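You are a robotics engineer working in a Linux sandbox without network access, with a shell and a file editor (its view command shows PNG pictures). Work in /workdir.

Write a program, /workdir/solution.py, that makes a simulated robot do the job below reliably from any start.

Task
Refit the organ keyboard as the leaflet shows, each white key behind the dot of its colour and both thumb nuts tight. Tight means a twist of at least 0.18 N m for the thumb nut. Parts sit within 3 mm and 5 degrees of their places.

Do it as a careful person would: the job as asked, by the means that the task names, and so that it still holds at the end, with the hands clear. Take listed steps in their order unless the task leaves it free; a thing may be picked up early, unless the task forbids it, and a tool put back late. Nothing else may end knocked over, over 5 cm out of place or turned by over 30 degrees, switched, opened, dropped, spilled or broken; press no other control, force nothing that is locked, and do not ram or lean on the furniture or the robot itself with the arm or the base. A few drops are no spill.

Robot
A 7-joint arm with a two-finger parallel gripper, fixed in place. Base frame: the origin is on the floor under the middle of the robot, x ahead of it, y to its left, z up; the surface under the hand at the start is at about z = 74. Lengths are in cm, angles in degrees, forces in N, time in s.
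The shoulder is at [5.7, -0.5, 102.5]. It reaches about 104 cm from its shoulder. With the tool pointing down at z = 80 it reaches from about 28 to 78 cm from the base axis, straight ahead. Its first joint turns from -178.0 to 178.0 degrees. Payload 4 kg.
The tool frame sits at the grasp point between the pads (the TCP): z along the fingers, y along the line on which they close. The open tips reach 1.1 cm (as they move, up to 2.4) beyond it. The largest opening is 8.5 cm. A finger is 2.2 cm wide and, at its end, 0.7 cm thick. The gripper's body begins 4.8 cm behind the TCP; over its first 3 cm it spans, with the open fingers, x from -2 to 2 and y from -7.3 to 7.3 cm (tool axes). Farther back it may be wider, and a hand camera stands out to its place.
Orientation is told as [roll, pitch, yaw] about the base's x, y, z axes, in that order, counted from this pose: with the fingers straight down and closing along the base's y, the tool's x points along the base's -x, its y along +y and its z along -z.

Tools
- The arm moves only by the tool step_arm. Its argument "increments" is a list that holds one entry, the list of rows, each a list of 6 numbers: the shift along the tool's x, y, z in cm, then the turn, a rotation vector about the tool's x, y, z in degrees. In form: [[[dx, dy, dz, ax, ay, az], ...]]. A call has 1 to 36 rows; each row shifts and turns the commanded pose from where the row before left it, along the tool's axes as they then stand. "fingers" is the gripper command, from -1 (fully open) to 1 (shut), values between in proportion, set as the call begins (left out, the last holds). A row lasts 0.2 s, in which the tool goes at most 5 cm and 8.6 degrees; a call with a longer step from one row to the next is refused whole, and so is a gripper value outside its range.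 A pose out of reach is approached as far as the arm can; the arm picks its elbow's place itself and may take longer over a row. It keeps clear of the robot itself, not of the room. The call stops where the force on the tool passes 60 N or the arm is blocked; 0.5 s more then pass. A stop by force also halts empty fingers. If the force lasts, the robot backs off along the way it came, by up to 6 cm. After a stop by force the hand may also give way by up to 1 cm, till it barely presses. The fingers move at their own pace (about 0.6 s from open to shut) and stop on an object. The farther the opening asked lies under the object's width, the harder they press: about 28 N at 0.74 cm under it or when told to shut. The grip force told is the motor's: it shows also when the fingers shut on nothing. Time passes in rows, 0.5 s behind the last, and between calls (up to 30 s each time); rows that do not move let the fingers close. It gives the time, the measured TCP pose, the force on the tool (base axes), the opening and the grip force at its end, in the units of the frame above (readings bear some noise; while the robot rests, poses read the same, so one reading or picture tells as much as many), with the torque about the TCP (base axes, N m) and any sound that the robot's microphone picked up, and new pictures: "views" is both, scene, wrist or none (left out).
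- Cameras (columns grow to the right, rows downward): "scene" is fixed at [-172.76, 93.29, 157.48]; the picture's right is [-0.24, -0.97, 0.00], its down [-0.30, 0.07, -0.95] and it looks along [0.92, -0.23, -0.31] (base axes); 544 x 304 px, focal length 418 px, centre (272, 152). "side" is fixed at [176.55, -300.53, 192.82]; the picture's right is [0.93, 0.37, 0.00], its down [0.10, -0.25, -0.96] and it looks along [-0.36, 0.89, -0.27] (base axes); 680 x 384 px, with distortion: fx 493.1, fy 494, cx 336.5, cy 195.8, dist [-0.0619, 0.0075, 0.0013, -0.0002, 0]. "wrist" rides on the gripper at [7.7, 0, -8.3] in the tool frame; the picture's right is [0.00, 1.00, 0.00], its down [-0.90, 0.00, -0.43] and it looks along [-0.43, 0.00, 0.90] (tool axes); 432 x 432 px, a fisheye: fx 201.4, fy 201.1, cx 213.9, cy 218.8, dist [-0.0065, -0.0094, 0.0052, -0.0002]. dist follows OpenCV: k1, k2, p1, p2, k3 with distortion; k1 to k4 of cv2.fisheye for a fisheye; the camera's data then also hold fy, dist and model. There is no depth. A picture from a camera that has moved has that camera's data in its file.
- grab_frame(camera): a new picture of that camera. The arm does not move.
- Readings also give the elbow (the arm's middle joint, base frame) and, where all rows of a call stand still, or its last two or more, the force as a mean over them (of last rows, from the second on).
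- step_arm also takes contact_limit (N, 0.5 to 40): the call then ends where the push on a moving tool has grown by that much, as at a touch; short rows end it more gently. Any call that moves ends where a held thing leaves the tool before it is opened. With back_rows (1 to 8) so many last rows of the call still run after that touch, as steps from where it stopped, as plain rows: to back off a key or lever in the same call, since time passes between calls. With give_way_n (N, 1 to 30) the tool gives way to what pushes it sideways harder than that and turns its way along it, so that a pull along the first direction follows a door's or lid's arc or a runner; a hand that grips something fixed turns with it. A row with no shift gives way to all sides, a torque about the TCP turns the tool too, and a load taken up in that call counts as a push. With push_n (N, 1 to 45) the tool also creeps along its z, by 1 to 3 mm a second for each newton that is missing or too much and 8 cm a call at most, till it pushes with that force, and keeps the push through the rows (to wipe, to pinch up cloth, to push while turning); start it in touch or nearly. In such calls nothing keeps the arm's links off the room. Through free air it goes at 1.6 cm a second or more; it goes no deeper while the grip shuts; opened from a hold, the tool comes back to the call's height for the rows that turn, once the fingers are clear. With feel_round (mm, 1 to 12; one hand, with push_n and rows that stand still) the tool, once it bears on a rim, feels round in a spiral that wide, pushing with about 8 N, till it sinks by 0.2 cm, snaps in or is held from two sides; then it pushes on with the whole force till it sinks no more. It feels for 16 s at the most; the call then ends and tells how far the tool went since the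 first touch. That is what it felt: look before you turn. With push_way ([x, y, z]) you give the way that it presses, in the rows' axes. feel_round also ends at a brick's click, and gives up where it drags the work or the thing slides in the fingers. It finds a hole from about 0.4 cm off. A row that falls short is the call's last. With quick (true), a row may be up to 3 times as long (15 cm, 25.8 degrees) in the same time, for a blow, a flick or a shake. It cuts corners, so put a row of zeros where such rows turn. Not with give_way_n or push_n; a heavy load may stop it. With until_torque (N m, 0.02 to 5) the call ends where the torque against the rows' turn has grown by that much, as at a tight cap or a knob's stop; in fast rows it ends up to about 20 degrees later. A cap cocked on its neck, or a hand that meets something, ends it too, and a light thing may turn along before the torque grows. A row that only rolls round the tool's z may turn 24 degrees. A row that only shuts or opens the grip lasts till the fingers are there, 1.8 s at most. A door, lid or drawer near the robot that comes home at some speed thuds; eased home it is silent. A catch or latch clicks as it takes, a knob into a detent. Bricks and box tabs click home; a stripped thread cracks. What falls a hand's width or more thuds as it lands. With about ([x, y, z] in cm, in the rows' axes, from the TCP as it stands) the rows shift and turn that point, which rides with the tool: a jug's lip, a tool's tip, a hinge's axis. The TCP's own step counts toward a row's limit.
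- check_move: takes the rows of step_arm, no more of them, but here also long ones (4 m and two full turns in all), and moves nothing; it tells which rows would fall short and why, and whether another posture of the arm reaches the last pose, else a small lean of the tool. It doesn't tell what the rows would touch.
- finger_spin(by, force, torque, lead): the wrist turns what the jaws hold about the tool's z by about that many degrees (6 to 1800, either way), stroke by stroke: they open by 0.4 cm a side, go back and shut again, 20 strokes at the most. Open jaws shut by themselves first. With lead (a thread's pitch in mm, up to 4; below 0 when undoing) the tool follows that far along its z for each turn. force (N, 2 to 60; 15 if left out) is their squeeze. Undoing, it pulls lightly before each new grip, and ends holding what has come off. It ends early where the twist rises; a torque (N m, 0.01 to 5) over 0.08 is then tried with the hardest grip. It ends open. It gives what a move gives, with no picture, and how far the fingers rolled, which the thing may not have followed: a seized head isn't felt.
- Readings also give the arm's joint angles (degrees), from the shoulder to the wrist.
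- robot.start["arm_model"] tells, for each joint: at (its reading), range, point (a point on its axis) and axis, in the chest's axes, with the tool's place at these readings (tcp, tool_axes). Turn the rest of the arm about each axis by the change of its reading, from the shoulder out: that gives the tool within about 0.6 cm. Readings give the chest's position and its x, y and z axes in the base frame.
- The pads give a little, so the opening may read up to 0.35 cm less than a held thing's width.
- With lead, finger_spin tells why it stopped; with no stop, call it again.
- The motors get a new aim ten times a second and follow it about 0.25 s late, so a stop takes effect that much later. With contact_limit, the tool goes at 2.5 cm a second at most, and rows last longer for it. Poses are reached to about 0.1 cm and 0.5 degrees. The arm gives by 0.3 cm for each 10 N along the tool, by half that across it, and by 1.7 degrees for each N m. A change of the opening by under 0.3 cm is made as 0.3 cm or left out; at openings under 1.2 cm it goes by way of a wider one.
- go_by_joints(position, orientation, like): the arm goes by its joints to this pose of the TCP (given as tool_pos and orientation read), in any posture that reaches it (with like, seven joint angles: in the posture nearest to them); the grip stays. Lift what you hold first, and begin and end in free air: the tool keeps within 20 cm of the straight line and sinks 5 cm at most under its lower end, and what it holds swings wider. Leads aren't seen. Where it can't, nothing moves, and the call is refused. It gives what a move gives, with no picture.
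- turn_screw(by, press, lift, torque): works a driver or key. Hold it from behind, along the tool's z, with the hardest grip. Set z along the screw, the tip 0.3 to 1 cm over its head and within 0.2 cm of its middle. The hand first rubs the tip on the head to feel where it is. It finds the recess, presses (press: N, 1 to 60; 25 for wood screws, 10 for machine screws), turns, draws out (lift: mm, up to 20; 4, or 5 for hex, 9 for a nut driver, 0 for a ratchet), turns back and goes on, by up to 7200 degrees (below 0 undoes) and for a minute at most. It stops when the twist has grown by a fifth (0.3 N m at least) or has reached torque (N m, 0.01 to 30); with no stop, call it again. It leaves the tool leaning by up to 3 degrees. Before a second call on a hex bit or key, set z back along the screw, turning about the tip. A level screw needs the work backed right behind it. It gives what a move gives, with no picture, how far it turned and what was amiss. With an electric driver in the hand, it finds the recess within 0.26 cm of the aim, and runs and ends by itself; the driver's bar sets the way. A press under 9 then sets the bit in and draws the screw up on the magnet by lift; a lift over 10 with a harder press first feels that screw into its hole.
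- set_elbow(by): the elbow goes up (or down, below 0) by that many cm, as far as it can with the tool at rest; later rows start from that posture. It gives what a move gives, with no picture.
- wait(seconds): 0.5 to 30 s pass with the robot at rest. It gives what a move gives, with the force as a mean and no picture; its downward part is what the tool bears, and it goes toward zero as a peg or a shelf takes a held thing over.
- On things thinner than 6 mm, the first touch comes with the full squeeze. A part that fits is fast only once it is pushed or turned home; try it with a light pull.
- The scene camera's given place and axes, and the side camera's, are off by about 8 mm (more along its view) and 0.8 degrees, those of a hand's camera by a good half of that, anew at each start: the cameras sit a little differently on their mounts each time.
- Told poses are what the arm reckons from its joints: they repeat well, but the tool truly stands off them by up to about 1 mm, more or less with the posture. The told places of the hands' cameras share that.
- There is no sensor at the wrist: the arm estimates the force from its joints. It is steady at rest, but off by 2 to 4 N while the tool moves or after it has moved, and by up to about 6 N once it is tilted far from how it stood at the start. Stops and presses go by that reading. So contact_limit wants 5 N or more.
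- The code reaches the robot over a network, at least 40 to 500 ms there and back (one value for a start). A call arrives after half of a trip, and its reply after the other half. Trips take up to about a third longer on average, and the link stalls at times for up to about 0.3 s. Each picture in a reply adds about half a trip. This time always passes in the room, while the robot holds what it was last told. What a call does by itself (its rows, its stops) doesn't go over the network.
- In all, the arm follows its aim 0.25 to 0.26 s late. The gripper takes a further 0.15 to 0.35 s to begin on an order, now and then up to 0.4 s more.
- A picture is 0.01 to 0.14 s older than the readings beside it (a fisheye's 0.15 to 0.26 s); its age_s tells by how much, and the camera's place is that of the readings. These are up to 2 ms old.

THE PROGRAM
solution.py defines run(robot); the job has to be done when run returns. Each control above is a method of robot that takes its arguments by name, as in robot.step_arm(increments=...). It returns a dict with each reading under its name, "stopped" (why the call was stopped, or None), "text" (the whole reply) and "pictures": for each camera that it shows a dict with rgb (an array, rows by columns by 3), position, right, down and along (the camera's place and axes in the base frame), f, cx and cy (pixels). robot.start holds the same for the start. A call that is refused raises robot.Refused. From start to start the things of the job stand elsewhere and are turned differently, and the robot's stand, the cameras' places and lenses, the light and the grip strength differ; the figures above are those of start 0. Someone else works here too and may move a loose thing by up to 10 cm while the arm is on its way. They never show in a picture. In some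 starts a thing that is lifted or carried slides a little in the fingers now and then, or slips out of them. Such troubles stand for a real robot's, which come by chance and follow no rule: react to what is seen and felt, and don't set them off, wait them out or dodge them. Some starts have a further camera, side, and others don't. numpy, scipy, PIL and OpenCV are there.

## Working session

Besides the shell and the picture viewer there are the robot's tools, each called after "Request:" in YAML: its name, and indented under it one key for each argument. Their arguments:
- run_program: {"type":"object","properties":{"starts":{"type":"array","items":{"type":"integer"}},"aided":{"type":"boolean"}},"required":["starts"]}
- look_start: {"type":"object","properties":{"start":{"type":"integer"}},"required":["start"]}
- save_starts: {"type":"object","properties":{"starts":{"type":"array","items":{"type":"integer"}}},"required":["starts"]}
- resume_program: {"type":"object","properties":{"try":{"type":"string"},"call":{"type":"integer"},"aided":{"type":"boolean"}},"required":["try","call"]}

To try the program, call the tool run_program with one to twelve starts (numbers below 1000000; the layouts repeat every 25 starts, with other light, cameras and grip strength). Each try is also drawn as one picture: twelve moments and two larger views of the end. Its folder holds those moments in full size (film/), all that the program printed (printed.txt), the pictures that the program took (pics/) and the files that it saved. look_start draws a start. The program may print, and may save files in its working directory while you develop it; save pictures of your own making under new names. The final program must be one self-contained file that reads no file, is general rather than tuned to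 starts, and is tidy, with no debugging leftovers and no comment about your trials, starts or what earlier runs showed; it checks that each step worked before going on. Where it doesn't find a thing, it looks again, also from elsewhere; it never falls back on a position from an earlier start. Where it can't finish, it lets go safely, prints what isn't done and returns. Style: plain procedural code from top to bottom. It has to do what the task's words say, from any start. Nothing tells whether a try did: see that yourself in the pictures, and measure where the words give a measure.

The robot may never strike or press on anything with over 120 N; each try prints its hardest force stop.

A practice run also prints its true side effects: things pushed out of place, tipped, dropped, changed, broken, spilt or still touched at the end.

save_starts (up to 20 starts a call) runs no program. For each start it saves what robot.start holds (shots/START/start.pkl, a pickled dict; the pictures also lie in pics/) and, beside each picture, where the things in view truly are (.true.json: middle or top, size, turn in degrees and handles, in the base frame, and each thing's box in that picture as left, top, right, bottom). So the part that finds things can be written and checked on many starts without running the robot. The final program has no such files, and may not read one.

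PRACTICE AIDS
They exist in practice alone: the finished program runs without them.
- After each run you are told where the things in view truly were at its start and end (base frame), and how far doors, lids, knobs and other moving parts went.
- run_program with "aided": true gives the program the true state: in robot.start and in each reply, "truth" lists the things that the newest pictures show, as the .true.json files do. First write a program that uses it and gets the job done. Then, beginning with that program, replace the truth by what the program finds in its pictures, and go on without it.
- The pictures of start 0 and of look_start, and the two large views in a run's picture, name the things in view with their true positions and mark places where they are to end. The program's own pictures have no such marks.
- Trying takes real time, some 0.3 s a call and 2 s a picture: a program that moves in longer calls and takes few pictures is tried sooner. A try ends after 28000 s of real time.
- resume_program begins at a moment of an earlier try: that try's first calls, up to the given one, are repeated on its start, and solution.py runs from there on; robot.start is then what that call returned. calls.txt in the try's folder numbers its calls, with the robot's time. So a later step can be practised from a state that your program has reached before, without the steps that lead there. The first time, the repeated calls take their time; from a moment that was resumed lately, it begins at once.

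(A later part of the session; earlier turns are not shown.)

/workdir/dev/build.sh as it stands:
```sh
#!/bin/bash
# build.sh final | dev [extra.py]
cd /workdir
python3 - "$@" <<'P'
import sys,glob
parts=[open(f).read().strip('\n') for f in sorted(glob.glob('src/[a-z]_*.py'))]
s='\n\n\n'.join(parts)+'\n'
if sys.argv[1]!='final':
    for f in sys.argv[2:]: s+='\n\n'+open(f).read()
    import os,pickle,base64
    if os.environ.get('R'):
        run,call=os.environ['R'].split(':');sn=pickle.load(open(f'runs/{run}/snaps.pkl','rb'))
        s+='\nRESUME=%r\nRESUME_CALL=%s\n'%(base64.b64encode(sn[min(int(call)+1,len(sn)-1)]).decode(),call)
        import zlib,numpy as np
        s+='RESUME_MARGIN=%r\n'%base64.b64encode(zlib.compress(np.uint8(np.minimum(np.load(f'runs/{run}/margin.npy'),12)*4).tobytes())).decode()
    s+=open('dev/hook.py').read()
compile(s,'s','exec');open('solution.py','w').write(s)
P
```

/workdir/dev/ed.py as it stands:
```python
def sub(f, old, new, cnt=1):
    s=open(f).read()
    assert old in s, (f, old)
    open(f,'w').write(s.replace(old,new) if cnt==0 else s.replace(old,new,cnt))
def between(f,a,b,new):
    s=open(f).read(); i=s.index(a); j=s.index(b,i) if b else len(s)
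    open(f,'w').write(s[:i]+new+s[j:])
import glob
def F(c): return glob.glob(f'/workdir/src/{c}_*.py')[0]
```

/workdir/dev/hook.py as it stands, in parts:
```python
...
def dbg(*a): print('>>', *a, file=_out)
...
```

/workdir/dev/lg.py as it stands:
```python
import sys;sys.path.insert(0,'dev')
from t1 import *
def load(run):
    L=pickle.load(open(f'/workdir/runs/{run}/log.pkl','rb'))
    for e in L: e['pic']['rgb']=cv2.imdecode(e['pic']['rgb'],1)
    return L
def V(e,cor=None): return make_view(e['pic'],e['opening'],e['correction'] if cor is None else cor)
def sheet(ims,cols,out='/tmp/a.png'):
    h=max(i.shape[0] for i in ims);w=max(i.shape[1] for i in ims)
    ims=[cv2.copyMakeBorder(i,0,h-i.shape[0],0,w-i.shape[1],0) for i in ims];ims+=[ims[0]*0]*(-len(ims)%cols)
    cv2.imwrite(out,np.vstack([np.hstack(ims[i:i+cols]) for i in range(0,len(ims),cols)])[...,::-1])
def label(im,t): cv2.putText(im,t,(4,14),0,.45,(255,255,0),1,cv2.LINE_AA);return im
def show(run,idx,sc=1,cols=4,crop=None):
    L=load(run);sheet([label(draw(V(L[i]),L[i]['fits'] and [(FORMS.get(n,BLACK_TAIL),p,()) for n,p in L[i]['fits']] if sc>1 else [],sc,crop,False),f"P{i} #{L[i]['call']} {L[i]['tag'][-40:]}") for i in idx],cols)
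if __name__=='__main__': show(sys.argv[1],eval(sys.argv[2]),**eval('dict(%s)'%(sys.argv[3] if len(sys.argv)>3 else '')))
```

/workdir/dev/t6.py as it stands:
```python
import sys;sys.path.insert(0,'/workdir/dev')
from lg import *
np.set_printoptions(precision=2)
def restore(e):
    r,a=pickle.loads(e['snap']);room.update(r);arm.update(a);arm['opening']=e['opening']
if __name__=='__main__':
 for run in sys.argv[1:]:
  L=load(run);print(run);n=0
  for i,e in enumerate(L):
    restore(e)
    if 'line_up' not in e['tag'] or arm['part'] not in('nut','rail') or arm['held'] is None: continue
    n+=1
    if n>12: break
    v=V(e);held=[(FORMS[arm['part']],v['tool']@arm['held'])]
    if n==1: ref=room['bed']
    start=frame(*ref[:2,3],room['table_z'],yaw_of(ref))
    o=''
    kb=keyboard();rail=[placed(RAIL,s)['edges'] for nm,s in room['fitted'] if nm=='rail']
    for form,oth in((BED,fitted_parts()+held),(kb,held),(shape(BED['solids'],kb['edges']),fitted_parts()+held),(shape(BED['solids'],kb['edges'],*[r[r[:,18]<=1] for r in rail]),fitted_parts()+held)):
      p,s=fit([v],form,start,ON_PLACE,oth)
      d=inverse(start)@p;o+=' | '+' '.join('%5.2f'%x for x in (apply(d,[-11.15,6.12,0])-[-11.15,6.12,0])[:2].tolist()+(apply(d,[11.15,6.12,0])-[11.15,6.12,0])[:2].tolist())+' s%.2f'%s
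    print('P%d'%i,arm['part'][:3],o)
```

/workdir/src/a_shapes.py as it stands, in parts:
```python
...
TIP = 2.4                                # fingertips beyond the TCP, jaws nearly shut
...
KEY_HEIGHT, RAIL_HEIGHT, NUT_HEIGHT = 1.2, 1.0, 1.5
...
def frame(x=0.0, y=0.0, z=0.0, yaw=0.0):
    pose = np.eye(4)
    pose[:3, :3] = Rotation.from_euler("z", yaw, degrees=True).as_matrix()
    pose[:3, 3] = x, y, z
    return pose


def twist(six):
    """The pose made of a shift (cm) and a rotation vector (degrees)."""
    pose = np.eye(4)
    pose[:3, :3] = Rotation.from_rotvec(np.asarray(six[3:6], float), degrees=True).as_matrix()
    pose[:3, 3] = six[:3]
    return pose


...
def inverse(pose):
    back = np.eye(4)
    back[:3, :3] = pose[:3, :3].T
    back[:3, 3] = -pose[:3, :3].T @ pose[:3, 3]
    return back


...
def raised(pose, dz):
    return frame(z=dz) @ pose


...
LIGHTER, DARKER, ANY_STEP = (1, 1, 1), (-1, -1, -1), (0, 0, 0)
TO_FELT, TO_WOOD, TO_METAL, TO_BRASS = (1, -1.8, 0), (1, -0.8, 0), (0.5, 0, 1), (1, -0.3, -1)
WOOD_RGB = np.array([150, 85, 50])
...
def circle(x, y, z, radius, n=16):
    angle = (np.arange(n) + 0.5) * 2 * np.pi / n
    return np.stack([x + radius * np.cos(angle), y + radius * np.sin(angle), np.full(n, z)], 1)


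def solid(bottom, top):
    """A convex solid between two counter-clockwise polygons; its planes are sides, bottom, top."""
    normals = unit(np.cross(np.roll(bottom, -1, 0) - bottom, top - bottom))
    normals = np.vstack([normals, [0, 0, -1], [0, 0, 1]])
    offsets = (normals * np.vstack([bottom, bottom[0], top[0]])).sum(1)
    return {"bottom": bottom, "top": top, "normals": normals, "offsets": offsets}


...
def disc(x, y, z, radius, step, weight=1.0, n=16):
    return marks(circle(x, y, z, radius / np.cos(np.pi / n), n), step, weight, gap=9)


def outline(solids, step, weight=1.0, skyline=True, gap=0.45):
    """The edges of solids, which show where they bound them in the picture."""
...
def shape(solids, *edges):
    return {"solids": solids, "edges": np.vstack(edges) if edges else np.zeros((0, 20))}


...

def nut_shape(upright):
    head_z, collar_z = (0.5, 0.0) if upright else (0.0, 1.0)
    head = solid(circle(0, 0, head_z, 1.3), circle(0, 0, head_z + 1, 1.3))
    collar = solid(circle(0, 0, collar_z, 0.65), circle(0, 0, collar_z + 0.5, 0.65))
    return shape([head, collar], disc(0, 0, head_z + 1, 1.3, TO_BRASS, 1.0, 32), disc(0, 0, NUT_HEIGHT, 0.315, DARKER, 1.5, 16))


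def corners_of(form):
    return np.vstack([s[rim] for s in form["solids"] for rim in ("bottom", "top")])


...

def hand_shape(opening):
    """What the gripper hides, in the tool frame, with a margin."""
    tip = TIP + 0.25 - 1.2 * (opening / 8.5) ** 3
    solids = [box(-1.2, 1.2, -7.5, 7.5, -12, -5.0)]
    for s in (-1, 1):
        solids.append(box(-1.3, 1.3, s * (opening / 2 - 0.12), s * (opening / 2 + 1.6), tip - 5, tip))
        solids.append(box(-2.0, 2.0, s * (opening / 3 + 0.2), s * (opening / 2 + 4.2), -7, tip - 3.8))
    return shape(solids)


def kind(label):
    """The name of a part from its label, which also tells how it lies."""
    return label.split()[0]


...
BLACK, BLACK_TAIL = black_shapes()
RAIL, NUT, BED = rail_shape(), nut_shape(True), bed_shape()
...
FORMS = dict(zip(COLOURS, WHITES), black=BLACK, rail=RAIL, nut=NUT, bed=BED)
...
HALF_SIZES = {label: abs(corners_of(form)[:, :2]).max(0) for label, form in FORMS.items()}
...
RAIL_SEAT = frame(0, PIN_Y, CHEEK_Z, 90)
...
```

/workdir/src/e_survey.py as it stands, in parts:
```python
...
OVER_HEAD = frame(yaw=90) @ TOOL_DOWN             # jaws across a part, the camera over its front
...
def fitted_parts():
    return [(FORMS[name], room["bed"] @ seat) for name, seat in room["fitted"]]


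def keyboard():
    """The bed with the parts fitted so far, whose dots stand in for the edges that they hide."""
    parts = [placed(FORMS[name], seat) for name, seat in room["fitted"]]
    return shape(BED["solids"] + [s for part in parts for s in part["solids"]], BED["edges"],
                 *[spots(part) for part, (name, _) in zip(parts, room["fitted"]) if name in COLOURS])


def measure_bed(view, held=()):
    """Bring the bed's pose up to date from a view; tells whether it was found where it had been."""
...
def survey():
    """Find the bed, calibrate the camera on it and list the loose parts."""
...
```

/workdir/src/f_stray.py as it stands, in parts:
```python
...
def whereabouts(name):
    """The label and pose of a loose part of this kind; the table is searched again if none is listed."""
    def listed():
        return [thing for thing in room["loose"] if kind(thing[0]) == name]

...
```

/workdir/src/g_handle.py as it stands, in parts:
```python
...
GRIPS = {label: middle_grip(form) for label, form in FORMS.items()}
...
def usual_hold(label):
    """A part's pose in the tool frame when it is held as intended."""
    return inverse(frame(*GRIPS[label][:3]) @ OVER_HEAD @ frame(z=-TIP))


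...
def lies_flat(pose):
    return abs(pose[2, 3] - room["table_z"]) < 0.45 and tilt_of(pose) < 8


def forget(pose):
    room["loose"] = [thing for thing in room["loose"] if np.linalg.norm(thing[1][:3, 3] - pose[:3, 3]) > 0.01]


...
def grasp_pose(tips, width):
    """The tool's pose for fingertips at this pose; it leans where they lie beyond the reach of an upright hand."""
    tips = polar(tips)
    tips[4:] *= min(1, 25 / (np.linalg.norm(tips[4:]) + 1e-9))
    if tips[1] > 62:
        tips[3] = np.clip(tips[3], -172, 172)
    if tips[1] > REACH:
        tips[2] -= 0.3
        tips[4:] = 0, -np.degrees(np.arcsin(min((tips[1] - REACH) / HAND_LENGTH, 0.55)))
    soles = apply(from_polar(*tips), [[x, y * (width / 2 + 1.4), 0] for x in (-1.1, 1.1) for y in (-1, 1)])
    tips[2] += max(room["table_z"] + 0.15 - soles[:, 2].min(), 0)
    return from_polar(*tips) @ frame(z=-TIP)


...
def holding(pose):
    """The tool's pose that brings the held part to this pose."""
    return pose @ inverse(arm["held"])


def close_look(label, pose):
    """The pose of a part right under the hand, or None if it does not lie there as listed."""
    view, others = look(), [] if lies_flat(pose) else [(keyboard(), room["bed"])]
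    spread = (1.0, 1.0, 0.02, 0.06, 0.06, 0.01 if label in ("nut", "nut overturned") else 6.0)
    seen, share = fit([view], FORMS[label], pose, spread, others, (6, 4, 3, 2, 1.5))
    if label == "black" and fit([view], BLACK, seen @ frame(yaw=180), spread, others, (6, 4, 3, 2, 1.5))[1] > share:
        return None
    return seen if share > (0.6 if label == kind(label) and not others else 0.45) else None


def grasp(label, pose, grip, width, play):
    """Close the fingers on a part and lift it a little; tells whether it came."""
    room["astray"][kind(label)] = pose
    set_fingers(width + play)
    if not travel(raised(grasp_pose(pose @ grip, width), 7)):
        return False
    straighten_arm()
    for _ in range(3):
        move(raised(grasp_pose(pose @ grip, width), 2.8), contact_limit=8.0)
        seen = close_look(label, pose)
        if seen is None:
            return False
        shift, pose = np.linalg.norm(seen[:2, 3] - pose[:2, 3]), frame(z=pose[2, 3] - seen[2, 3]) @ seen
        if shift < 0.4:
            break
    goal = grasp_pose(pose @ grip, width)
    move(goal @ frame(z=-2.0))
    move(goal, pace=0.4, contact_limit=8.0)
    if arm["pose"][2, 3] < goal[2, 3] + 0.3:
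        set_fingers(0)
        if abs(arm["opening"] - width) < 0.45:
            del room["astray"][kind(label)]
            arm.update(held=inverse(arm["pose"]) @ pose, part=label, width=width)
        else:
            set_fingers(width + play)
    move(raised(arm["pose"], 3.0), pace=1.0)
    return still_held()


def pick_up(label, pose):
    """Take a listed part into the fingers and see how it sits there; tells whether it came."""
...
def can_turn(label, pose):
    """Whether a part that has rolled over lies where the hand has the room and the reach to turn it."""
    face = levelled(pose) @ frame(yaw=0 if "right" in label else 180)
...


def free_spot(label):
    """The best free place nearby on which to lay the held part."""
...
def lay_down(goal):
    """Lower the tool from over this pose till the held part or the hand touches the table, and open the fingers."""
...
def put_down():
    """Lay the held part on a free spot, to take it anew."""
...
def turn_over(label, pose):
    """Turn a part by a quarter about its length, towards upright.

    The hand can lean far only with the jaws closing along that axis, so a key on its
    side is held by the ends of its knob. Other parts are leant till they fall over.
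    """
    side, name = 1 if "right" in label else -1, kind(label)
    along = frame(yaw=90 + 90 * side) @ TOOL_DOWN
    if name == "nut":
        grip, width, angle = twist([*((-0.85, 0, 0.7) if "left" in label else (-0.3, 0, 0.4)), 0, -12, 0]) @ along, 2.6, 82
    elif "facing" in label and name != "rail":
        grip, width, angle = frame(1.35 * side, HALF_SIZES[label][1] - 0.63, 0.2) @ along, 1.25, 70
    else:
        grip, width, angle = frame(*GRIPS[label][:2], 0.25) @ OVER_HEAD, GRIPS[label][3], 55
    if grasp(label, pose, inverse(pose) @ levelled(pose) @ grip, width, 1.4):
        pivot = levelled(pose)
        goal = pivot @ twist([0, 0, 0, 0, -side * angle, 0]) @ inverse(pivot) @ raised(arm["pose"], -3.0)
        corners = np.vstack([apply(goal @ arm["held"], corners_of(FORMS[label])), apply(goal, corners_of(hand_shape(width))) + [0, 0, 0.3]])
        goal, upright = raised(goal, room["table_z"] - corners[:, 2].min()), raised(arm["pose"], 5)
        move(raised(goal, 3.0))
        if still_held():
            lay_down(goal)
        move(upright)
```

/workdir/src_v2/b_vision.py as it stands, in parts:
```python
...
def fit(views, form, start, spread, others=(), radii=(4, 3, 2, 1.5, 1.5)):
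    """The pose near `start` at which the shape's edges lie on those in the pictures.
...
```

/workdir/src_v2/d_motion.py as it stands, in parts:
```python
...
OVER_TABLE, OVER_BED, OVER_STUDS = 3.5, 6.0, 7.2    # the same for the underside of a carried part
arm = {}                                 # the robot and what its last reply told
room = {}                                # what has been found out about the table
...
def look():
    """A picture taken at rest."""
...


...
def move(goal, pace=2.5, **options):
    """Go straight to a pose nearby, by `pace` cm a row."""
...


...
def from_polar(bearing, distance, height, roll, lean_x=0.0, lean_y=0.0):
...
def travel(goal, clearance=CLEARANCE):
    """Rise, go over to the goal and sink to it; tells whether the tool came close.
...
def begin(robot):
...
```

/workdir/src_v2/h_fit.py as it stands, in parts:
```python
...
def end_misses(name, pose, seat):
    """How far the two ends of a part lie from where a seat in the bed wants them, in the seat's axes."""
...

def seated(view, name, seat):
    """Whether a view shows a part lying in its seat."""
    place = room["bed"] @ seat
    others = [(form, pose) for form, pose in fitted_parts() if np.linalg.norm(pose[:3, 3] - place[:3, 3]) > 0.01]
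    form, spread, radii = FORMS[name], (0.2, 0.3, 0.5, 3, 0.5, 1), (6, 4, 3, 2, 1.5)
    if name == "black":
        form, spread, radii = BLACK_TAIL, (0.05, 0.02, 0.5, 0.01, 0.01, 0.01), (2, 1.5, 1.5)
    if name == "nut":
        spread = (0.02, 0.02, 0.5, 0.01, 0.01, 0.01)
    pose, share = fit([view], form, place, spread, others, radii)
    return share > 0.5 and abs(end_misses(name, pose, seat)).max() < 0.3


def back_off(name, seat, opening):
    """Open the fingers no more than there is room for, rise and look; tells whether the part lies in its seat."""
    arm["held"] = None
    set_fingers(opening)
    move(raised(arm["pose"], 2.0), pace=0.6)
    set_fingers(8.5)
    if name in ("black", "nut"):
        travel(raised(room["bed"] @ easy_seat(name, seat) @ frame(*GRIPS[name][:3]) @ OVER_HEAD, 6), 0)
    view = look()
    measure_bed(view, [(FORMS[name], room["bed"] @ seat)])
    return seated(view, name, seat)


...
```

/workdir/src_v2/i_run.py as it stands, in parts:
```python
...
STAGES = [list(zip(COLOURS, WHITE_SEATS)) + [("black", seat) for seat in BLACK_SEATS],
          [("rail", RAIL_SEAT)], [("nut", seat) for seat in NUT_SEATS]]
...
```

View /tmp/a.png

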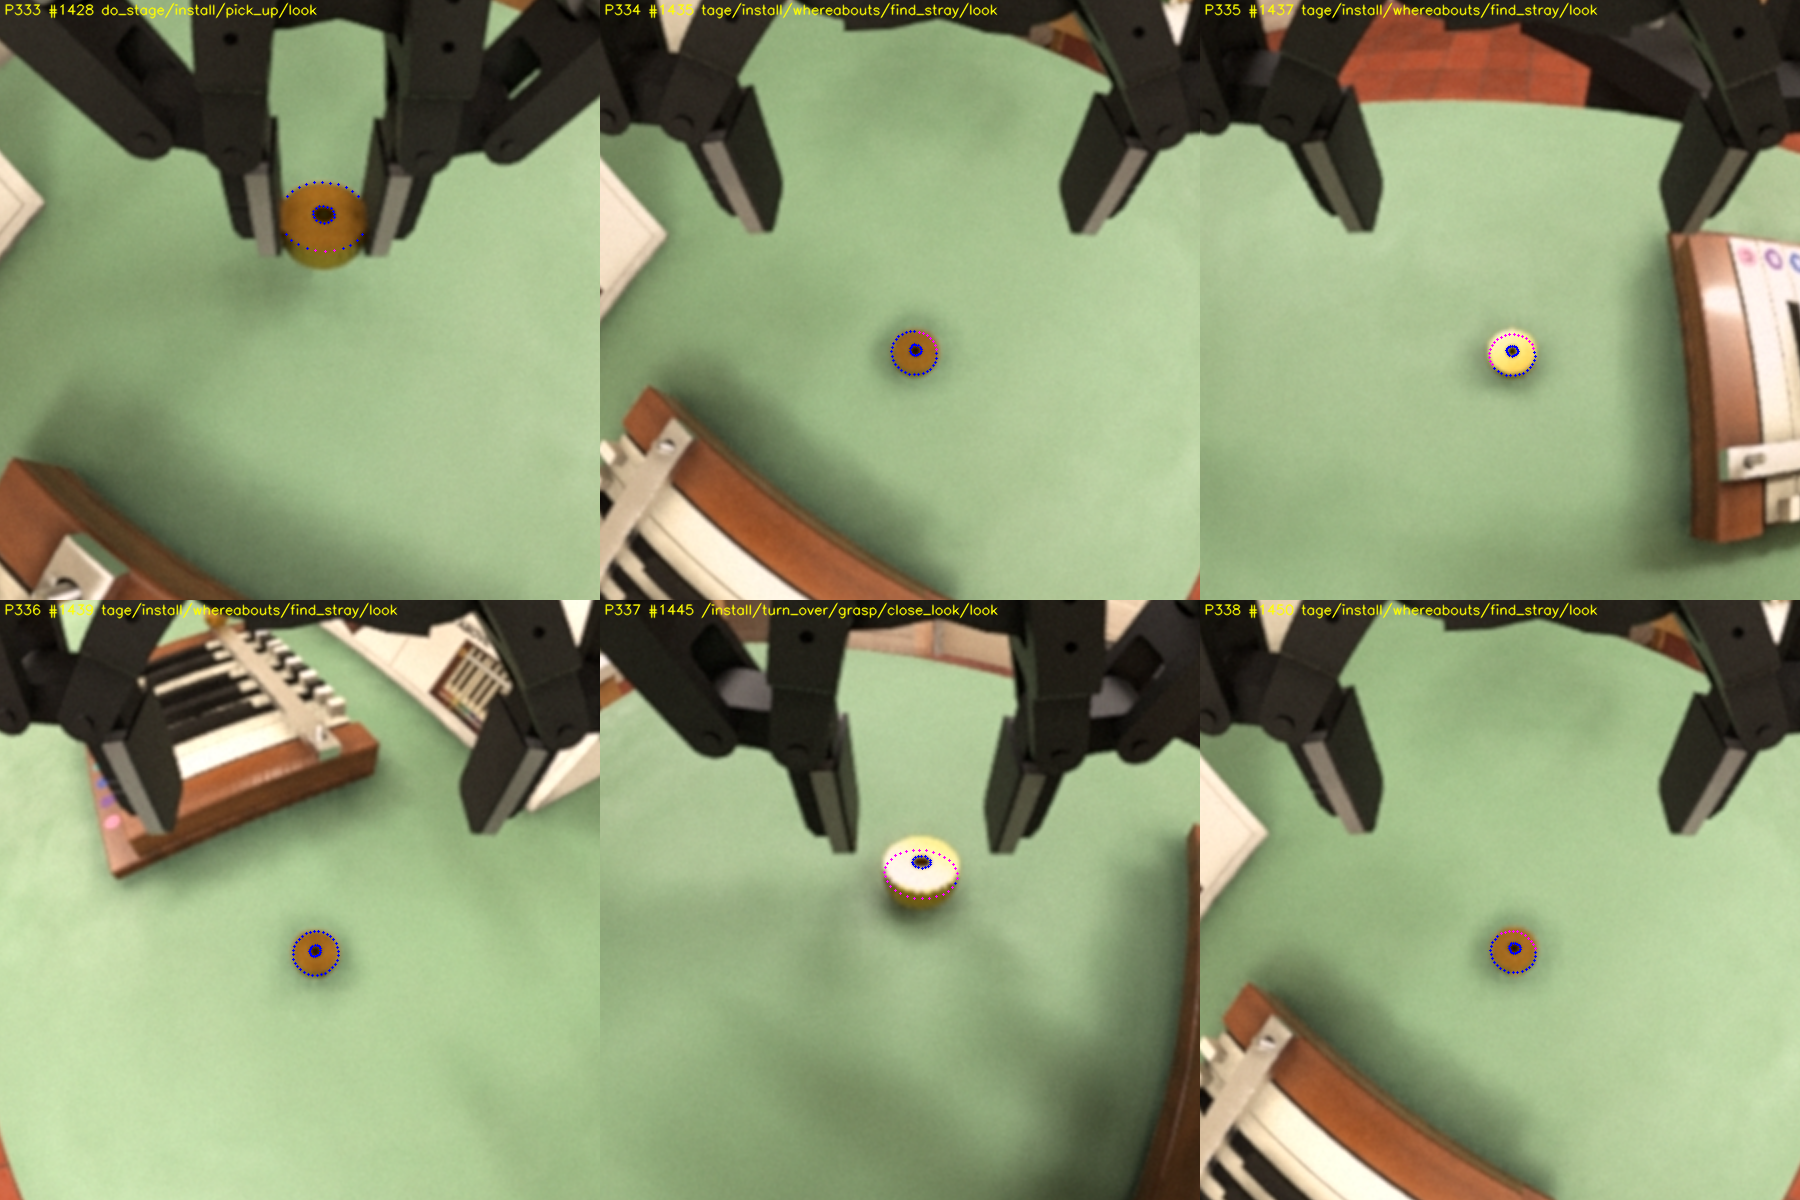

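```bash
cd /workdir && cat > dev/t8.py <<'E'
import sys;sys.path.insert(0,'/workdir/dev')
from t6 import *
def nut2(upright,step,hz=0.5,r=1.3):
    head_z, collar_z = (hz, 0.0) if upright else (0.0, 1.5-hz)
    head = solid(circle(0, 0, head_z, r,24), circle(0, 0, head_z + 1.5-hz, r,24))
    collar = solid(circle(0, 0, collar_z, 0.65), circle(0, 0, collar_z + hz, 0.65))
    e=outline([head],step,1.0,True,9)
    return shape([head, collar], e, disc(0, 0, NUT_HEIGHT, 0.315, DARKER, 1.5, 16))
if __name__=='__main__':
 for run in sys.argv[1:]:
  L=load(run);print(run);n=0
  for i,e in enumerate(L):
    f=[p for nm,p in e['fits'] if nm.startswith('nut')]
    if not f or (i>190 and i<330): continue
    v=V(e);o='';restore(e);p0=f[0]
    if 'close_look' in e['tag'] or 'stray' in e['tag']: p0=frame(*p0[:2,3],room['table_z'])
    for form in (NUT,nut2(True,(1,-.5,-.3)),nut2(True,(1,-.5,-.3),.6),nut2(False,(1,-.5,-.3))):
        p,s=fit([v],form,p0,(1,1,.002,.01,.01,.01),(),(6,4,3,2,1.5));d=v['tool'][:3,:3].T@(p-p0)[:3,3]
        o+=' | %5.2f %5.2f s%.2f'%(d[0],d[1],s)
    print('P%d'%i,e['tag'].split('/')[-2][:10].ljust(10),o)
E
python3 dev/t8.py 023_start7 023_start8 023_start9 | cut -c1-130
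```

```text
023_start7
P110 close_look  | -0.00 -0.00 s0.94 | -0.01 -0.00 s0.89 | -0.01 -0.00 s0.89 | -0.01  0.00 s0.44
P111 pick_up     | -0.00  0.00 s0.97 | -0.01 -0.00 s0.92 | -0.00  0.00 s0.90 | -0.00  0.00 s0.47
P112 line_up     | -0.00 -0.00 s0.84 | -0.01 -0.00 s0.84 | -0.01 -0.00 s0.79 | -0.01 -0.00 s0.47
P113 line_up     | -0.00 -0.00 s0.86 | -0.01 -0.00 s0.78 | -0.01 -0.00 s0.78 | -0.01 -0.00 s0.47
P114 line_up     | -0.00  0.00 s0.86 | -0.01 -0.00 s0.77 | -0.01 -0.00 s0.78 | -0.01 -0.00 s0.47
P115 lower_in    |  0.00 -0.00 s0.82 | -0.01 -0.00 s0.86 | -0.00 -0.00 s0.82 | -0.00 -0.00 s0.47
P116 back_off    |  0.00 -0.00 s0.81 | -0.01 -0.00 s0.77 | -0.01 -0.00 s0.77 | -0.00 -0.00 s0.44
P117 close_look  |  0.00 -0.00 s0.94 | -0.01 -0.00 s0.89 | -0.01 -0.00 s0.89 | -0.01 -0.00 s0.44
P118 pick_up     | -0.00  0.00 s0.96 | -0.01 -0.00 s0.91 | -0.00 -0.00 s0.95 | -0.01 -0.00 s0.52
P119 line_up     | -0.00 -0.00 s0.89 | -0.01 -0.00 s0.86 | -0.00  0.00 s0.86 | -0.01  0.00 s0.52
P120 line_up     |  0.00 -0.00 s0.87 | -0.01 -0.00 s0.85 | -0.00  0.00 s0.83 | -0.01 -0.00 s0.52
P121 lower_in    | -0.00  0.00 s0.83 | -0.01  0.00 s0.88 | -0.00  0.00 s0.85 | -0.00  0.00 s0.52
P122 back_off    | -0.00  0.01 s0.79 | -0.01  0.01 s0.73 | -0.01  0.01 s0.73 | -0.01  0.01 s0.46
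P123 inspect     |  0.00  0.00 s0.00 |  0.00  0.00 s0.00 |  0.00  0.00 s0.00 |  0.00  0.00 s0.00
P124 inspect     | -0.01 -0.00 s0.77 | -0.02  0.01 s0.91 | -0.01  0.00 s0.88 | -0.02  0.02 s0.45
023_start8
P166 close_look  | -0.00  0.00 s0.90 | -0.03 -0.00 s0.84 | -0.03 -0.01 s0.85 | -0.03 -0.00 s0.40
P167 pick_up     | -0.00 -0.00 s0.97 | -0.01 -0.00 s0.86 | -0.01 -0.00 s0.89 | -0.01 -0.00 s0.46
P168 line_up     |  0.00  0.00 s0.89 | -0.01 -0.00 s0.81 | -0.01 -0.00 s0.80 | -0.02 -0.00 s0.46
P169 line_up     | -0.00  0.00 s0.84 | -0.01 -0.00 s0.80 | -0.01 -0.00 s0.80 | -0.01 -0.00 s0.47
P170 lower_in    | -0.00  0.00 s0.79 | -0.02  0.00 s0.77 | -0.01 -0.00 s0.80 | -0.01 -0.01 s0.45
P171 back_off    |  0.00 -0.01 s0.85 | -0.00 -0.01 s0.74 | -0.00 -0.01 s0.74 | -0.00 -0.01 s0.44
P172 close_look  |  0.00  0.00 s0.90 | -0.01 -0.00 s0.91 | -0.01 -0.00 s0.92 | -0.02 -0.00 s0.46
P173 pick_up     | -0.00  0.00 s0.92 | -0.01 -0.00 s0.87 | -0.01 -0.00 s0.92 | -0.01 -0.00 s0.51
P174 line_up     | -0.00  0.00 s0.87 | -0.01  0.00 s0.83 | -0.01  0.00 s0.81 | -0.01 -0.00 s0.49
P175 put_down    | -0.00  0.00 s0.98 | -0.01 -0.00 s0.88 | -0.01 -0.00 s0.89 | -0.01 -0.00 s0.49
P184 close_look  | -0.00  0.00 s0.93 | -0.03 -0.00 s0.86 | -0.03 -0.00 s0.87 | -0.03 -0.00 s0.42
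P185 pick_up     | -0.00  0.00 s0.96 | -0.01  0.00 s0.87 | -0.01  0.00 s0.85 | -0.01  0.00 s0.46
P186 line_up     | -0.00  0.00 s0.87 | -0.01 -0.00 s0.78 | -0.01  0.00 s0.78 | -0.01  0.00 s0.46
P187 put_down    | -0.00 -0.00 s0.97 | -0.01 -0.00 s0.89 | -0.01 -0.00 s0.87 | -0.01 -0.00 s0.46
P332 close_look  |  0.00 -0.00 s0.92 | -0.01 -0.00 s0.85 | -0.01  0.00 s0.86 | -0.02 -0.01 s0.43
P333 pick_up     |  0.00 -0.00 s0.87 | -0.01  0.00 s0.87 | -0.01  0.00 s0.83 | -0.01 -0.00 s0.47
P334 find_stray  |  0.11 -0.15 s0.92 |  0.08 -0.15 s0.73 |  0.08 -0.15 s0.75 |  0.02 -0.16 s0.56
P335 find_stray  | -0.10 -0.01 s0.45 | -0.23  0.04 s0.76 | -0.23  0.04 s0.80 | -0.23  0.04 s0.43
P336 find_stray  |  0.17  0.11 s0.90 |  0.13  0.10 s0.77 |  0.13  0.10 s0.78 |  0.08  0.10 s0.60
P337 close_look  | -0.26 -0.03 s0.40 | -0.25 -0.03 s0.74 | -0.25 -0.03 s0.65 | -0.22 -0.02 s0.33
P338 find_stray  | -0.04 -0.15 s0.87 | -0.09 -0.15 s0.83 | -0.09 -0.15 s0.85 | -0.14 -0.16 s0.60
P339 find_stray  |  0.03  0.06 s0.38 | -0.23  0.12 s0.66 | -0.22  0.11 s0.65 | -0.23  0.10 s0.34
P340 find_stray  |  0.28  0.04 s0.92 |  0.25  0.03 s0.76 |  0.24  0.03 s0.78 |  0.19  0.02 s0.60
P341 close_look  | -0.14  0.12 s0.35 | -0.15  0.12 s0.71 | -0.15  0.12 s0.62 | -0.12  0.13 s0.31
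023_start9
P109 close_look  | -0.00 -0.00 s0.92 | -0.01 -0.00 s0.88 | -0.01 -0.00 s0.87 | -0.01 -0.00 s0.42
P110 pick_up     |  0.00  0.00 s0.99 | -0.01  0.00 s0.88 | -0.01  0.00 s0.89 | -0.01  0.00 s0.47
P111 line_up     |  0.00  0.00 s0.92 | -0.01  0.00 s0.78 | -0.01  0.00 s0.79 | -0.01  0.00 s0.49
P112 line_up     |  0.00  0.00 s0.89 | -0.01 -0.00 s0.82 | -0.01 -0.00 s0.81 | -0.01 -0.00 s0.47
P113 lower_in    | -0.00  0.00 s0.93 | -0.01 -0.00 s0.96 | -0.00 -0.00 s0.91 | -0.00 -0.00 s0.50
P114 back_off    |  0.00 -0.01 s0.86 | -0.00 -0.01 s0.76 | -0.00 -0.01 s0.75 |  0.00 -0.01 s0.43
P115 close_look  | -0.00 -0.00 s0.91 | -0.02 -0.00 s0.87 | -0.02 -0.00 s0.87 | -0.02 -0.00 s0.42
P116 pick_up     |  0.00 -0.00 s0.96 | -0.01 -0.00 s0.91 | -0.01 -0.00 s0.87 | -0.01 -0.00 s0.46
P117 line_up     |  0.00 -0.00 s0.85 | -0.01  0.00 s0.83 | -0.01  0.00 s0.77 | -0.01 -0.00 s0.46
P118 line_up     |  0.00  0.00 s0.85 | -0.01  0.00 s0.82 | -0.01  0.00 s0.80 | -0.01  0.00 s0.45
P119 lower_in    |  0.00  0.00 s0.82 | -0.01  0.00 s0.85 | -0.00  0.00 s0.84 | -0.00  0.00 s0.46
P120 back_off    |  0.00  0.01 s0.78 | -0.00  0.01 s0.82 | -0.00  0.01 s0.77 | -0.00  0.01 s0.45
P121 inspect     |  0.00  0.00 s0.00 |  0.00  0.00 s0.00 |  0.00  0.00 s0.00 |  0.00  0.00 s0.00
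P122 inspect     |  0.00  0.00 s0.87 | -0.01  0.01 s0.91 | -0.01  0.01 s0.84 | -0.01  0.02 s0.44
```

```bash
cd /workdir && python3 - <<'E'
import sys;sys.path.insert(0,'dev')
from ed import *
sub(F('a'),'(0.5, 0, 1), (1, -0.3, -1)','(0.5, 0, 1), (1, -0.5, -0.3)')
between(F('a'),'def nut_shape','def corners_of','''def nut_shape(upright):
    head_z, collar_z = (0.5, 0.0) if upright else (0.0, 1.0)
    head = solid(circle(0, 0, head_z, 1.3, 24), circle(0, 0, head_z + 1, 1.3, 24))
    collar = solid(circle(0, 0, collar_z, 0.65), circle(0, 0, collar_z + 0.5, 0.65))
    return shape([head, collar], outline([head], TO_BRASS, gap=9), disc(0, 0, NUT_HEIGHT, 0.315, DARKER, 1.5))


''')
between(F('g'),'def close_look','def grasp(','''def close_look(label, pose):
    """The pose of a part right under the hand, or None if it does not lie there as listed.

    A part that proves to lie the other way round is listed anew.
    """
    view, others = look(), [] if lies_flat(pose) else [(keyboard(), room["bed"])]
    rival = {"black": "black", "nut": "nut overturned", "nut overturned": "nut"}.get(label)
    spread = (1.0, 1.0, 0.02, 0.06, 0.06, 0.01 if rival and kind(label) == "nut" else 6.0)
    seen, share = fit([view], FORMS[label], pose, spread, others, (6, 4, 3, 2, 1.5))
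    if rival:
        turned, better = fit([view], FORMS[rival], seen @ frame(yaw=180), spread, others, (6, 4, 3, 2, 1.5))
        if better > max(share + 0.03, 0.6):
            del room["astray"][kind(label)]
            room["loose"].append((rival, turned, 2.0))
            return None
    return seen if share > (0.6 if label == kind(label) and not others else 0.45) else None


''')
between(F('h'),'def seated','def back_off','''def seated(view, name, seat):
    """Whether a view shows a part lying in its seat."""
    place = room["bed"] @ seat
    others = [(form, pose) for form, pose in fitted_parts() if np.linalg.norm(pose[:3, 3] - place[:3, 3]) > 0.01]
    form, spread, radii = FORMS[name], (0.2, 0.3, 0.5, 3, 0.5, 1), (6, 4, 3, 2, 1.5)
    if name == "black":
        form, spread, radii = BLACK_TAIL, (0.05, 0.02, 0.5, 0.01, 0.01, 0.01), (2, 1.5, 1.5)
    if name == "rail":
        spread, radii = (0.1, 0.1, 0.005, 0.02, 0.02, 0.3), (3, 2, 1.5)
    if name == "nut":
        spread = (0.02, 0.02, 0.5, 0.01, 0.01, 0.01)
    pose, share = fit([view], form, place, spread, others, radii)
    return share > 0.5 and abs(end_misses(name, pose, seat)).max() < 0.3


''')
E
cat > dev/t9.py <<'E'
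import sys;sys.path.insert(0,'/workdir/dev')
from t6 import *
import t1
f0=t1.fit;last=[0]
def ff(*a,**k): last[0]=f0(*a,**k);return last[0]
t1.fit=ff
for run in sys.argv[1:]:
  L=load(run);print(run)
  for i,e in enumerate(L):
    if 'back_off' in e['tag'] or 'inspect' in e['tag']:
      restore(e);v=V(e)
      for nm,p in e['fits']:
        if nm not in('rail','nut'): continue
        measure_bed(v,[(FORMS[nm],p)])
        seat=min([s for st in STAGES for n,s in st if n==nm]+([RAIL_SEAT@frame(yaw=180)] if nm=='rail' else []),key=lambda s:abs(room['bed']@s-p)[:,1 if nm=='rail' else 3].max())
        r=seated(v,nm,seat);print(' P%d'%i,nm,e['tag'].split('/')[-2],r,'%.2f'%last[0][1],end_misses(nm,last[0][0],seat).ravel(),end='')
        print('  lifted:',[(bool(seated(v,nm,seat@twist(o))),round(last[0][1],2)) for o in ([0,0,-.6,0,0,0],[0,0,-.6,3,0,0],[.5,0,0,0,0,2])])
E
python3 dev/t9.py 023_start7 023_start8 023_start9 023_start11; grep -n -m3 -A1 'PARTS' runs/023_start9/trace.txt | cut -c1-150
```

```text
023_start7
 P108 rail back_off True 0.85 [-0.03  0.01 -0.   -0.04  0.01 -0.  ]  lifted: [(True, 0.63), (True, 0.7), (False, 0.32)]
 P109 rail inspect True 0.87 [-0.13 -0.03  0.   -0.01 -0.03  0.  ]  lifted: [(False, 0.0), (False, 0.0), (False, 0.32)]
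 P116 nut back_off True 0.77 [ 0.03 -0.01  0.14  0.03 -0.01  0.14]  lifted: [(False, 0.77), (False, 0.76), (False, 0.18)]
 P122 nut back_off True 0.75 [-0.03 -0.01  0.01 -0.03 -0.01  0.01]  lifted: [(False, 0.75), (False, 0.74), (False, 0.13)]
 P123 nut inspect False 0.00 [ 0. -0. -0. -0.  0.  0.]  lifted: [(False, 0.0), (False, 0.0), (False, 0.0)]
 P123 nut inspect True 0.90 [ 0.02 -0.02 -0.02  0.02 -0.02 -0.02]  lifted: [(False, 0.0), (False, 0.0), (False, 0.0)]
 P124 nut inspect True 0.90 [ 0.02  0.03 -0.04  0.02  0.03 -0.04]  lifted: [(False, 0.0), (False, 0.0), (True, 0.53)]
023_start8
 P157 rail back_off True 0.84 [ 0.04  0.02  0.    0.02  0.02 -0.  ]  lifted: [(False, 0.48), (True, 0.57), (False, 0.3)]
 P161 rail inspect True 0.77 [ 0.01  0.03  0.   -0.01  0.03  0.  ]  lifted: [(False, 0.0), (False, 0.0), (False, 0.41)]
 P162 rail inspect True 0.77 [-0.04 -0.18  0.   -0.04 -0.18 -0.  ]  lifted: [(False, 0.0), (True, 0.81), (False, 0.31)]
 P171 nut back_off True 0.80 [ 0.04 -0.01  0.13  0.04 -0.01  0.13]  lifted: [(False, 0.8), (False, 0.77), (False, 0.13)]
023_start9
 P107 rail back_off True 0.85 [ 0.01  0.04 -0.   -0.07  0.03 -0.  ]  lifted: [(True, 0.6), (True, 0.66), (False, 0.3)]
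 P108 rail inspect True 0.91 [ 0.01  0.12 -0.   -0.    0.12  0.  ]  lifted: [(False, 0.0), (False, 0.0), (False, 0.45)]
 P114 nut back_off True 0.77 [ 0.03 -0.02  0.08  0.03 -0.02  0.08]  lifted: [(False, 0.75), (False, 0.75), (False, 0.12)]
 P120 nut back_off True 0.84 [-0.05 -0.02  0.01 -0.05 -0.02  0.01]  lifted: [(False, 0.84), (False, 0.84), (False, 0.09)]
 P121 nut inspect False 0.00 [-0.  0. -0.  0. -0.  0.]  lifted: [(False, 0.0), (False, 0.0), (False, 0.0)]
 P121 nut inspect True 0.93 [ 0.01 -0.01 -0.02  0.01 -0.01 -0.02]  lifted: [(False, 0.0), (False, 0.0), (False, 0.0)]
 P122 nut inspect True 0.90 [ 0.01  0.02 -0.02  0.01  0.02 -0.02]  lifted: [(False, 0.0), (False, 0.0), (False, 0.49)]
023_start11
 P117 rail back_off True 0.83 [-0.03 -0.07 -0.   -0.07 -0.07 -0.  ]  lifted: [(True, 0.56), (True, 0.57), (False, 0.27)]
 P118 rail inspect True 0.89 [ 0.07  0.12  0.   -0.01  0.12  0.  ]  lifted: [(False, 0.0), (False, 0.0), (False, 0.39)]
 P119 rail inspect True 0.89 [ 0.05  0.05  0.   -0.02  0.05  0.  ]  lifted: [(False, 0.0), (True, 0.7), (False, 0.36)]
 P129 nut back_off True 0.84 [ 0.02 -0.01  0.04  0.02 -0.01  0.04]  lifted: [(False, 0.84), (False, 0.81), (False, 0.15)]
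 P135 nut back_off True 0.78 [-0.04 -0.01  0.08 -0.04 -0.01  0.08]  lifted: [(False, 0.78), (False, 0.76), (False, 0.09)]
 P136 nut inspect False 0.00 [-0.  0.  0.  0.  0. -0.]  lifted: [(False, 0.0), (False, 0.0), (False, 0.0)]
 P136 nut inspect True 0.88 [ 0.    0.01 -0.01  0.    0.01 -0.01]  lifted: [(False, 0.0), (False, 0.0), (False, 0.0)]
 P137 nut inspect True 0.88 [ 0.    0.   -0.02  0.    0.   -0.02]  lifted: [(False, 0.0), (False, 0.0), (False, 0.4)]
43:>> PARTS [('black', 61.1, 19.0, 0.7, 0.8), ('black', 43.7, -43.9, -95.9, 0.8), ('black', 54.9, 17.1, 17.5, 0.8), ('rail', 32.0, -7.1, 175.4, 0.8), 
44->> GRIP red [0. 0. 0.] 1.5
```

```bash
cd /workdir && python3 - <<'E'
import sys;sys.path.insert(0,'dev')
from ed import *
sub(F('h'),'''    form, spread, radii = FORMS[name], (0.2, 0.3, 0.5, 3, 0.5, 1), (6, 4, 3, 2, 1.5)''','''    form, spread, radii, enough = FORMS[name], (0.2, 0.3, 0.5, 3, 0.5, 1), (6, 4, 3, 2, 1.5), 0.5''')
sub(F('h'),'spread, radii = (0.1, 0.1, 0.005, 0.02, 0.02, 0.3), (3, 2, 1.5)','spread, radii, enough = (0.1, 0.1, 0.005, 0.02, 0.02, 0.3), (3, 2, 1.5), 0.65')
sub(F('h'),'return share > 0.5 and abs(end','return share > enough and abs(end')
sub(F('a'),'''def hand_shape(opening):
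    """What the gripper hides, in the tool frame, with a margin."""
    tip = TIP + 0.25 - 1.2 * (opening / 8.5) ** 3
''','''def tip_at(opening):
    """How far the fingertips reach beyond the TCP; they draw back as the jaws open."""
    return TIP - 1.25 * (max(opening, 0) / 8.5) ** 2.8


def hand_shape(opening):
    """What the gripper hides, in the tool frame, with a margin."""
    tip = tip_at(opening) + 0.25
''')
sub(F('g'),'return from_polar(*tips) @ frame(z=-TIP)','return from_polar(*tips) @ frame(z=-tip_at(width))')
sub(F('g'),'@ OVER_HEAD @ frame(z=-TIP))','@ OVER_HEAD @ frame(z=-tip_at(GRIPS[label][3])))')
sub(F('g'),'''        grip, width, angle = frame(1.35 * side, HALF_SIZES[label][1] - 0.63, 0.2) @ along, 1.25, 70
''','''        grip, width, angle = frame(1.35 * side, HALF_SIZES[label][1] - 0.63, 0.2) @ along, 1.25, 70
        if room.get("variant"):
            grip, width, angle = frame(1.3 * side, -3.0, 0.2, room["variant"] * side) @ along, 7.05, 70
''')
E
cat > dev/x13.py <<'E'
def run(robot):
    begin(robot); survey()
    variants = [0.01, -4, 0, 0.01, -4, 0, 0.01, -4]
    k = min([t for t in room["loose"] if t[0] == "black"], key=lambda t: abs(t[1][1, 3] + 29))
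    forget(k[1]); room["loose"].append((k[0], k[1], 2.0))
    global grasp
    g0 = grasp
    def grasp(label, *a):
        r = g0(label, *a)
        if label != "black": look()
        return r
    for _ in range(30):
        label, pose = whereabouts("black")
        if label == "black":
            if not variants: break
            as_ = "black facing left" if len(variants) % 2 else "black facing right"
            if not can_turn(as_, pose):
                pick_up(label, pose); spot = free_spot(as_); travel(holding(raised(spot, OVER_TABLE))); lay_down(holding(spot))
                room["astray"].pop("black"); pose = spot
            forget(pose)
            side = 1 if "right" in as_ else -1
            if grasp("black", pose, frame(*GRIPS["black"][:3]) @ OVER_HEAD, 1.1, 1.5):
                up = raised(arm["pose"], 3); goal = pose @ twist([0, 0, 0, 0, side * 42, 0]) @ inverse(pose) @ raised(arm["pose"], -3.0)
                move(raised(goal, 3)); lay_down(raised(goal, 1.0)); move(up)
        elif can_turn(label, pose):
            room["variant"] = variants.pop(0) if variants else 0
            dbg("VARIANT", room["variant"], label)
            forget(pose); turn_over(label, pose)
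        elif pick_up(label, pose):
            put_down()
E
grep -B1 -m1 'PARTS' runs/023_start9/trace.txt | cut -c1-100;  grep -B3 -m1 'CAL' runs/023_start9/trace.txt | cut -c1-100; R=023_start9:38 dev/build.sh dev dev/x13.py
```

```text
>> CAL True [-0.05 -0.11  0.96 -0.19 -0.29 -0.29] 74.08297213283366 [ 51.39  -4.58  74.08   0.     0
>> PARTS [('black', 61.1, 19.0, 0.7, 0.8), ('black', 43.7, -43.9, -95.9, 0.8), ('black', 54.9, 17.1,
  #38 t=72 survey/calibrate/touch_bed/look P15 p=[53.51 -4.48 77.93] pol=[  -5.   48. -140.   -0.   
  #39 t=74 survey/calibrate/touch_bed/move p=[53.54 -4.38 84.86] pol=[  -5.   48. -140.    0.   -0.]
  #40 t=76 survey/calibrate/touch_bed/set_fingers p=[53.51 -4.4  84.88] pol=[  -5.   48. -140.    0.
>> CAL True [-0.05 -0.11  0.96 -0.19 -0.29 -0.29] 74.08297213283366 [ 51.39  -4.58  74.08   0.     0
```

```bash
cd /workdir && R=023_start9:40 dev/build.sh dev dev/x13.py
```

```text
(no output)
```

Request:
resume_program:
  try: "023_start9"
  call: 40
  aided: true

```text
start 9: the program ran to its end; ended at 1909 s after 829 calls; force stops 0; side effects: none; picture: runs/024_start9/film.png
truly, at the start (base frame, cm): key bed middle [51.3, -4.7, 77.0], turned -86.0 degrees; red dot key middle [44.0, -34.4, 75.2], turned -90.0 degrees; orange dot key middle [41.5, 12.5, 75.2], turned -90.0 degrees; yellow dot key middle [43.0, -24.0, 75.2], turned -90.0 degrees; green dot key middle [48.8, 30.3, 75.2], turned -90.0 degrees; teal dot key middle [37.7, 17.9, 75.2], turned -82.0 degrees; blue dot key middle [37.8, -38.8, 75.2], turned -87.0 degrees; purple dot key middle [39.5, 25.0, 75.2], turned -95.0 degrees; pink dot key middle [41.9, -28.7, 75.2], turned -95.0 degrees; black key middle [54.9, 17.0, 75.2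], turned 17.0 degrees; black key middle [61.1, 18.9, 75.2], turned 1.0 degrees; black key middle [43.5, -44.0, 75.2], turned -96.0 degrees; black key middle [34.8, 35.6, 75.2], turned -72.0 degrees; black key middle [57.4, -29.6, 75.2], turned -180.0 degrees; key rail middle [31.9, -7.2, 74.5], turned -95.0 degrees; thumb nut middle [61.6, -25.7, 74.7], turned 5.0 degrees
truly, at the end (base frame, cm): key bed middle [51.3, -4.7, 77.0], turned -86.0 degrees; red dot key middle [43.8, -34.4, 75.2], turned -91.0 degrees; orange dot key middle [41.5, 12.5, 75.2], turned -90.0 degrees; yellow dot key middle [42.5, -24.0, 75.2], turned -91.0 degrees; green dot key middle [48.8, 30.3, 75.2], turned -90.0 degrees; teal dot key middle [37.7, 17.9, 75.2], turned -82.0 degrees; blue dot key middle [37.8, -38.8, 75.2], turned -87.0 degrees; purple dot key middle [39.5, 25.0, 75.2], turned -95.0 degrees; pink dot key middle [41.9, -28.7, 75.2], turned -95.0 degrees; black key middle [54.9, 17.0, 75.2], turned 17.0 degrees; black key middle [61.1, 18.9, 75.2], turned 1.0 degrees; black key middle [43.5, -44.0, 75.2], turned -96.0 degrees; black key middle [34.8, 35.6, 75.2], turned -72.0 degrees; black key middle [54.9, -28.2, 75.2], turned -161.0 degrees; key rail middle [31.9, -7.2, 74.5], turned -95.0 degrees; thumb nut middle [61.6, -25.7, 74.7], turned 5.0 degrees
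cpu 105.608809997
```

```bash
cd /workdir; grep -E '^>> (VAR|STRAY|NOT|PICK|PUT)|left the tool|stopped|turn_over/grasp/set_fingers.* w=[0167]' runs/024_start9/trace.txt | sed 's/near \[[^]]*\]//; s/F=\[[^]]*\]//; s/np.float64//; s/array//' | cut -c1-170
```

```text
>> PICK black True
  #60 t=119 lay_down/move p=[ 55.54 -28.92  77.37] pol=[-30.  57. -60.  -0.  -0.] w=1.12  j3,7=53,-26 stopped in row 10: the force on the tool changed by as much as was a
>> STRAY black  ('black', ([ 53.84, -27.49,  74.  ]), (3.7), 'tilt 1 share 0.84')
>> STRAY black  ('black', ([ 53.1 , -27.19,  73.99]), (6.9), 'tilt 1 share 0.82')
>> STRAY black  ('black facing left', ([ 52.66, -27.15,  73.96]), (14.1), 'tilt 1 share 0.84')
>> PICK black facing left True
>> PUT
>> STRAY black  ('black facing left', ([ 55.65, -28.34,  73.98]), (-179.6), 'tilt 0 share 0.92')
>> VARIANT 0.01 black facing left
  #193 t=397 turn_over/lay_down/move p=[ 54.31 -25.42  77.48] pol=[-28.  55.  29.  33. -62.] w=6.80  j3,7=-43,48 stopped in row 8: the force on the tool changed by as muc
>> STRAY black  ('black', ([ 54.67, -28.19,  74.01]), (-177.2), 'tilt 1 share 0.84')
>> STRAY black  ('black', ([ 53.9 , -27.94,  73.98]), (-170.6), 'tilt 1 share 0.84')
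>> STRAY black  ('black facing right', ([ 52.92, -27.97,  74.14]), (-172.0), 'tilt 1 share 0.62')
>> PICK black facing right False
>> STRAY black  ('black', ([ 53.22, -27.98,  73.98]), (-172.2), 'tilt 1 share 0.82')
>> STRAY black  ('black', ([ 53.05, -27.87,  73.98]), (-173.2), 'tilt 2 share 0.81')
>> STRAY black  ('black', ([ 53.15, -27.77,  73.99]), (-171.8), 'tilt 1 share 0.81')
>> STRAY black  ('black', ([ 53.12, -27.74,  73.98]), (-171.4), 'tilt 2 share 0.85')
>> STRAY black  ('black', ([ 53.14, -27.71,  73.98]), (-170.6), 'tilt 2 share 0.83')
>> STRAY black  ('black', ([ 53.23, -27.72,  74.01]), (-169.6), 'tilt 2 share 0.86')
>> STRAY black  ('black', ([ 52.97, -27.88,  73.97]), (-168.3), 'tilt 1 share 0.82')
>> STRAY black  ('black', ([ 53.23, -27.86,  74.01]), (-168.4), 'tilt 2 share 0.86')
>> STRAY black  ('black', ([ 53.2 , -27.85,  73.98]), (-168.3), 'tilt 1 share 0.85')
>> STRAY black  ('black', ([ 53.44, -27.79,  73.96]), (-167.4), 'tilt 2 share 0.84')
>> STRAY black  ('black', ([ 53.54, -27.84,  73.98]), (-167.4), 'tilt 1 share 0.86')
>> STRAY black  ('black', ([ 53.68, -27.78,  74.  ]), (-166.8), 'tilt 1 share 0.88')
>> STRAY black  ('black', ([ 53.68, -27.85,  73.98]), (-166.6), 'tilt 1 share 0.87')
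>> STRAY black  ('black', ([ 53.92, -27.79,  73.98]), (-165.7), 'tilt 1 share 0.86')
>> STRAY black  ('black', ([ 54.27, -27.75,  73.97]), (-164.9), 'tilt 1 share 0.88')
>> STRAY black  ('black', ([ 54.4 , -27.84,  73.96]), (-164.4), 'tilt 1 share 0.85')
>> STRAY black  ('black', ([ 54.03, -27.96,  73.99]), (-163.6), 'tilt 2 share 0.87')
>> STRAY black  ('black', ([ 54.26, -27.95,  73.97]), (-163.2), 'tilt 1 share 0.86')
>> STRAY black  ('black', ([ 54.4 , -28.03,  73.94]), (-162.7), 'tilt 2 share 0.88')
>> STRAY black  ('black', ([ 54.77, -27.86,  73.99]), (-161.8), 'tilt 1 share 0.86')
>> STRAY black  ('black', ([ 54.86, -27.92,  73.99]), (-161.5), 'tilt 1 share 0.88')
>> STRAY black  ('black', ([ 54.98, -27.95,  73.98]), (-160.4), 'tilt 1 share 0.85')
```

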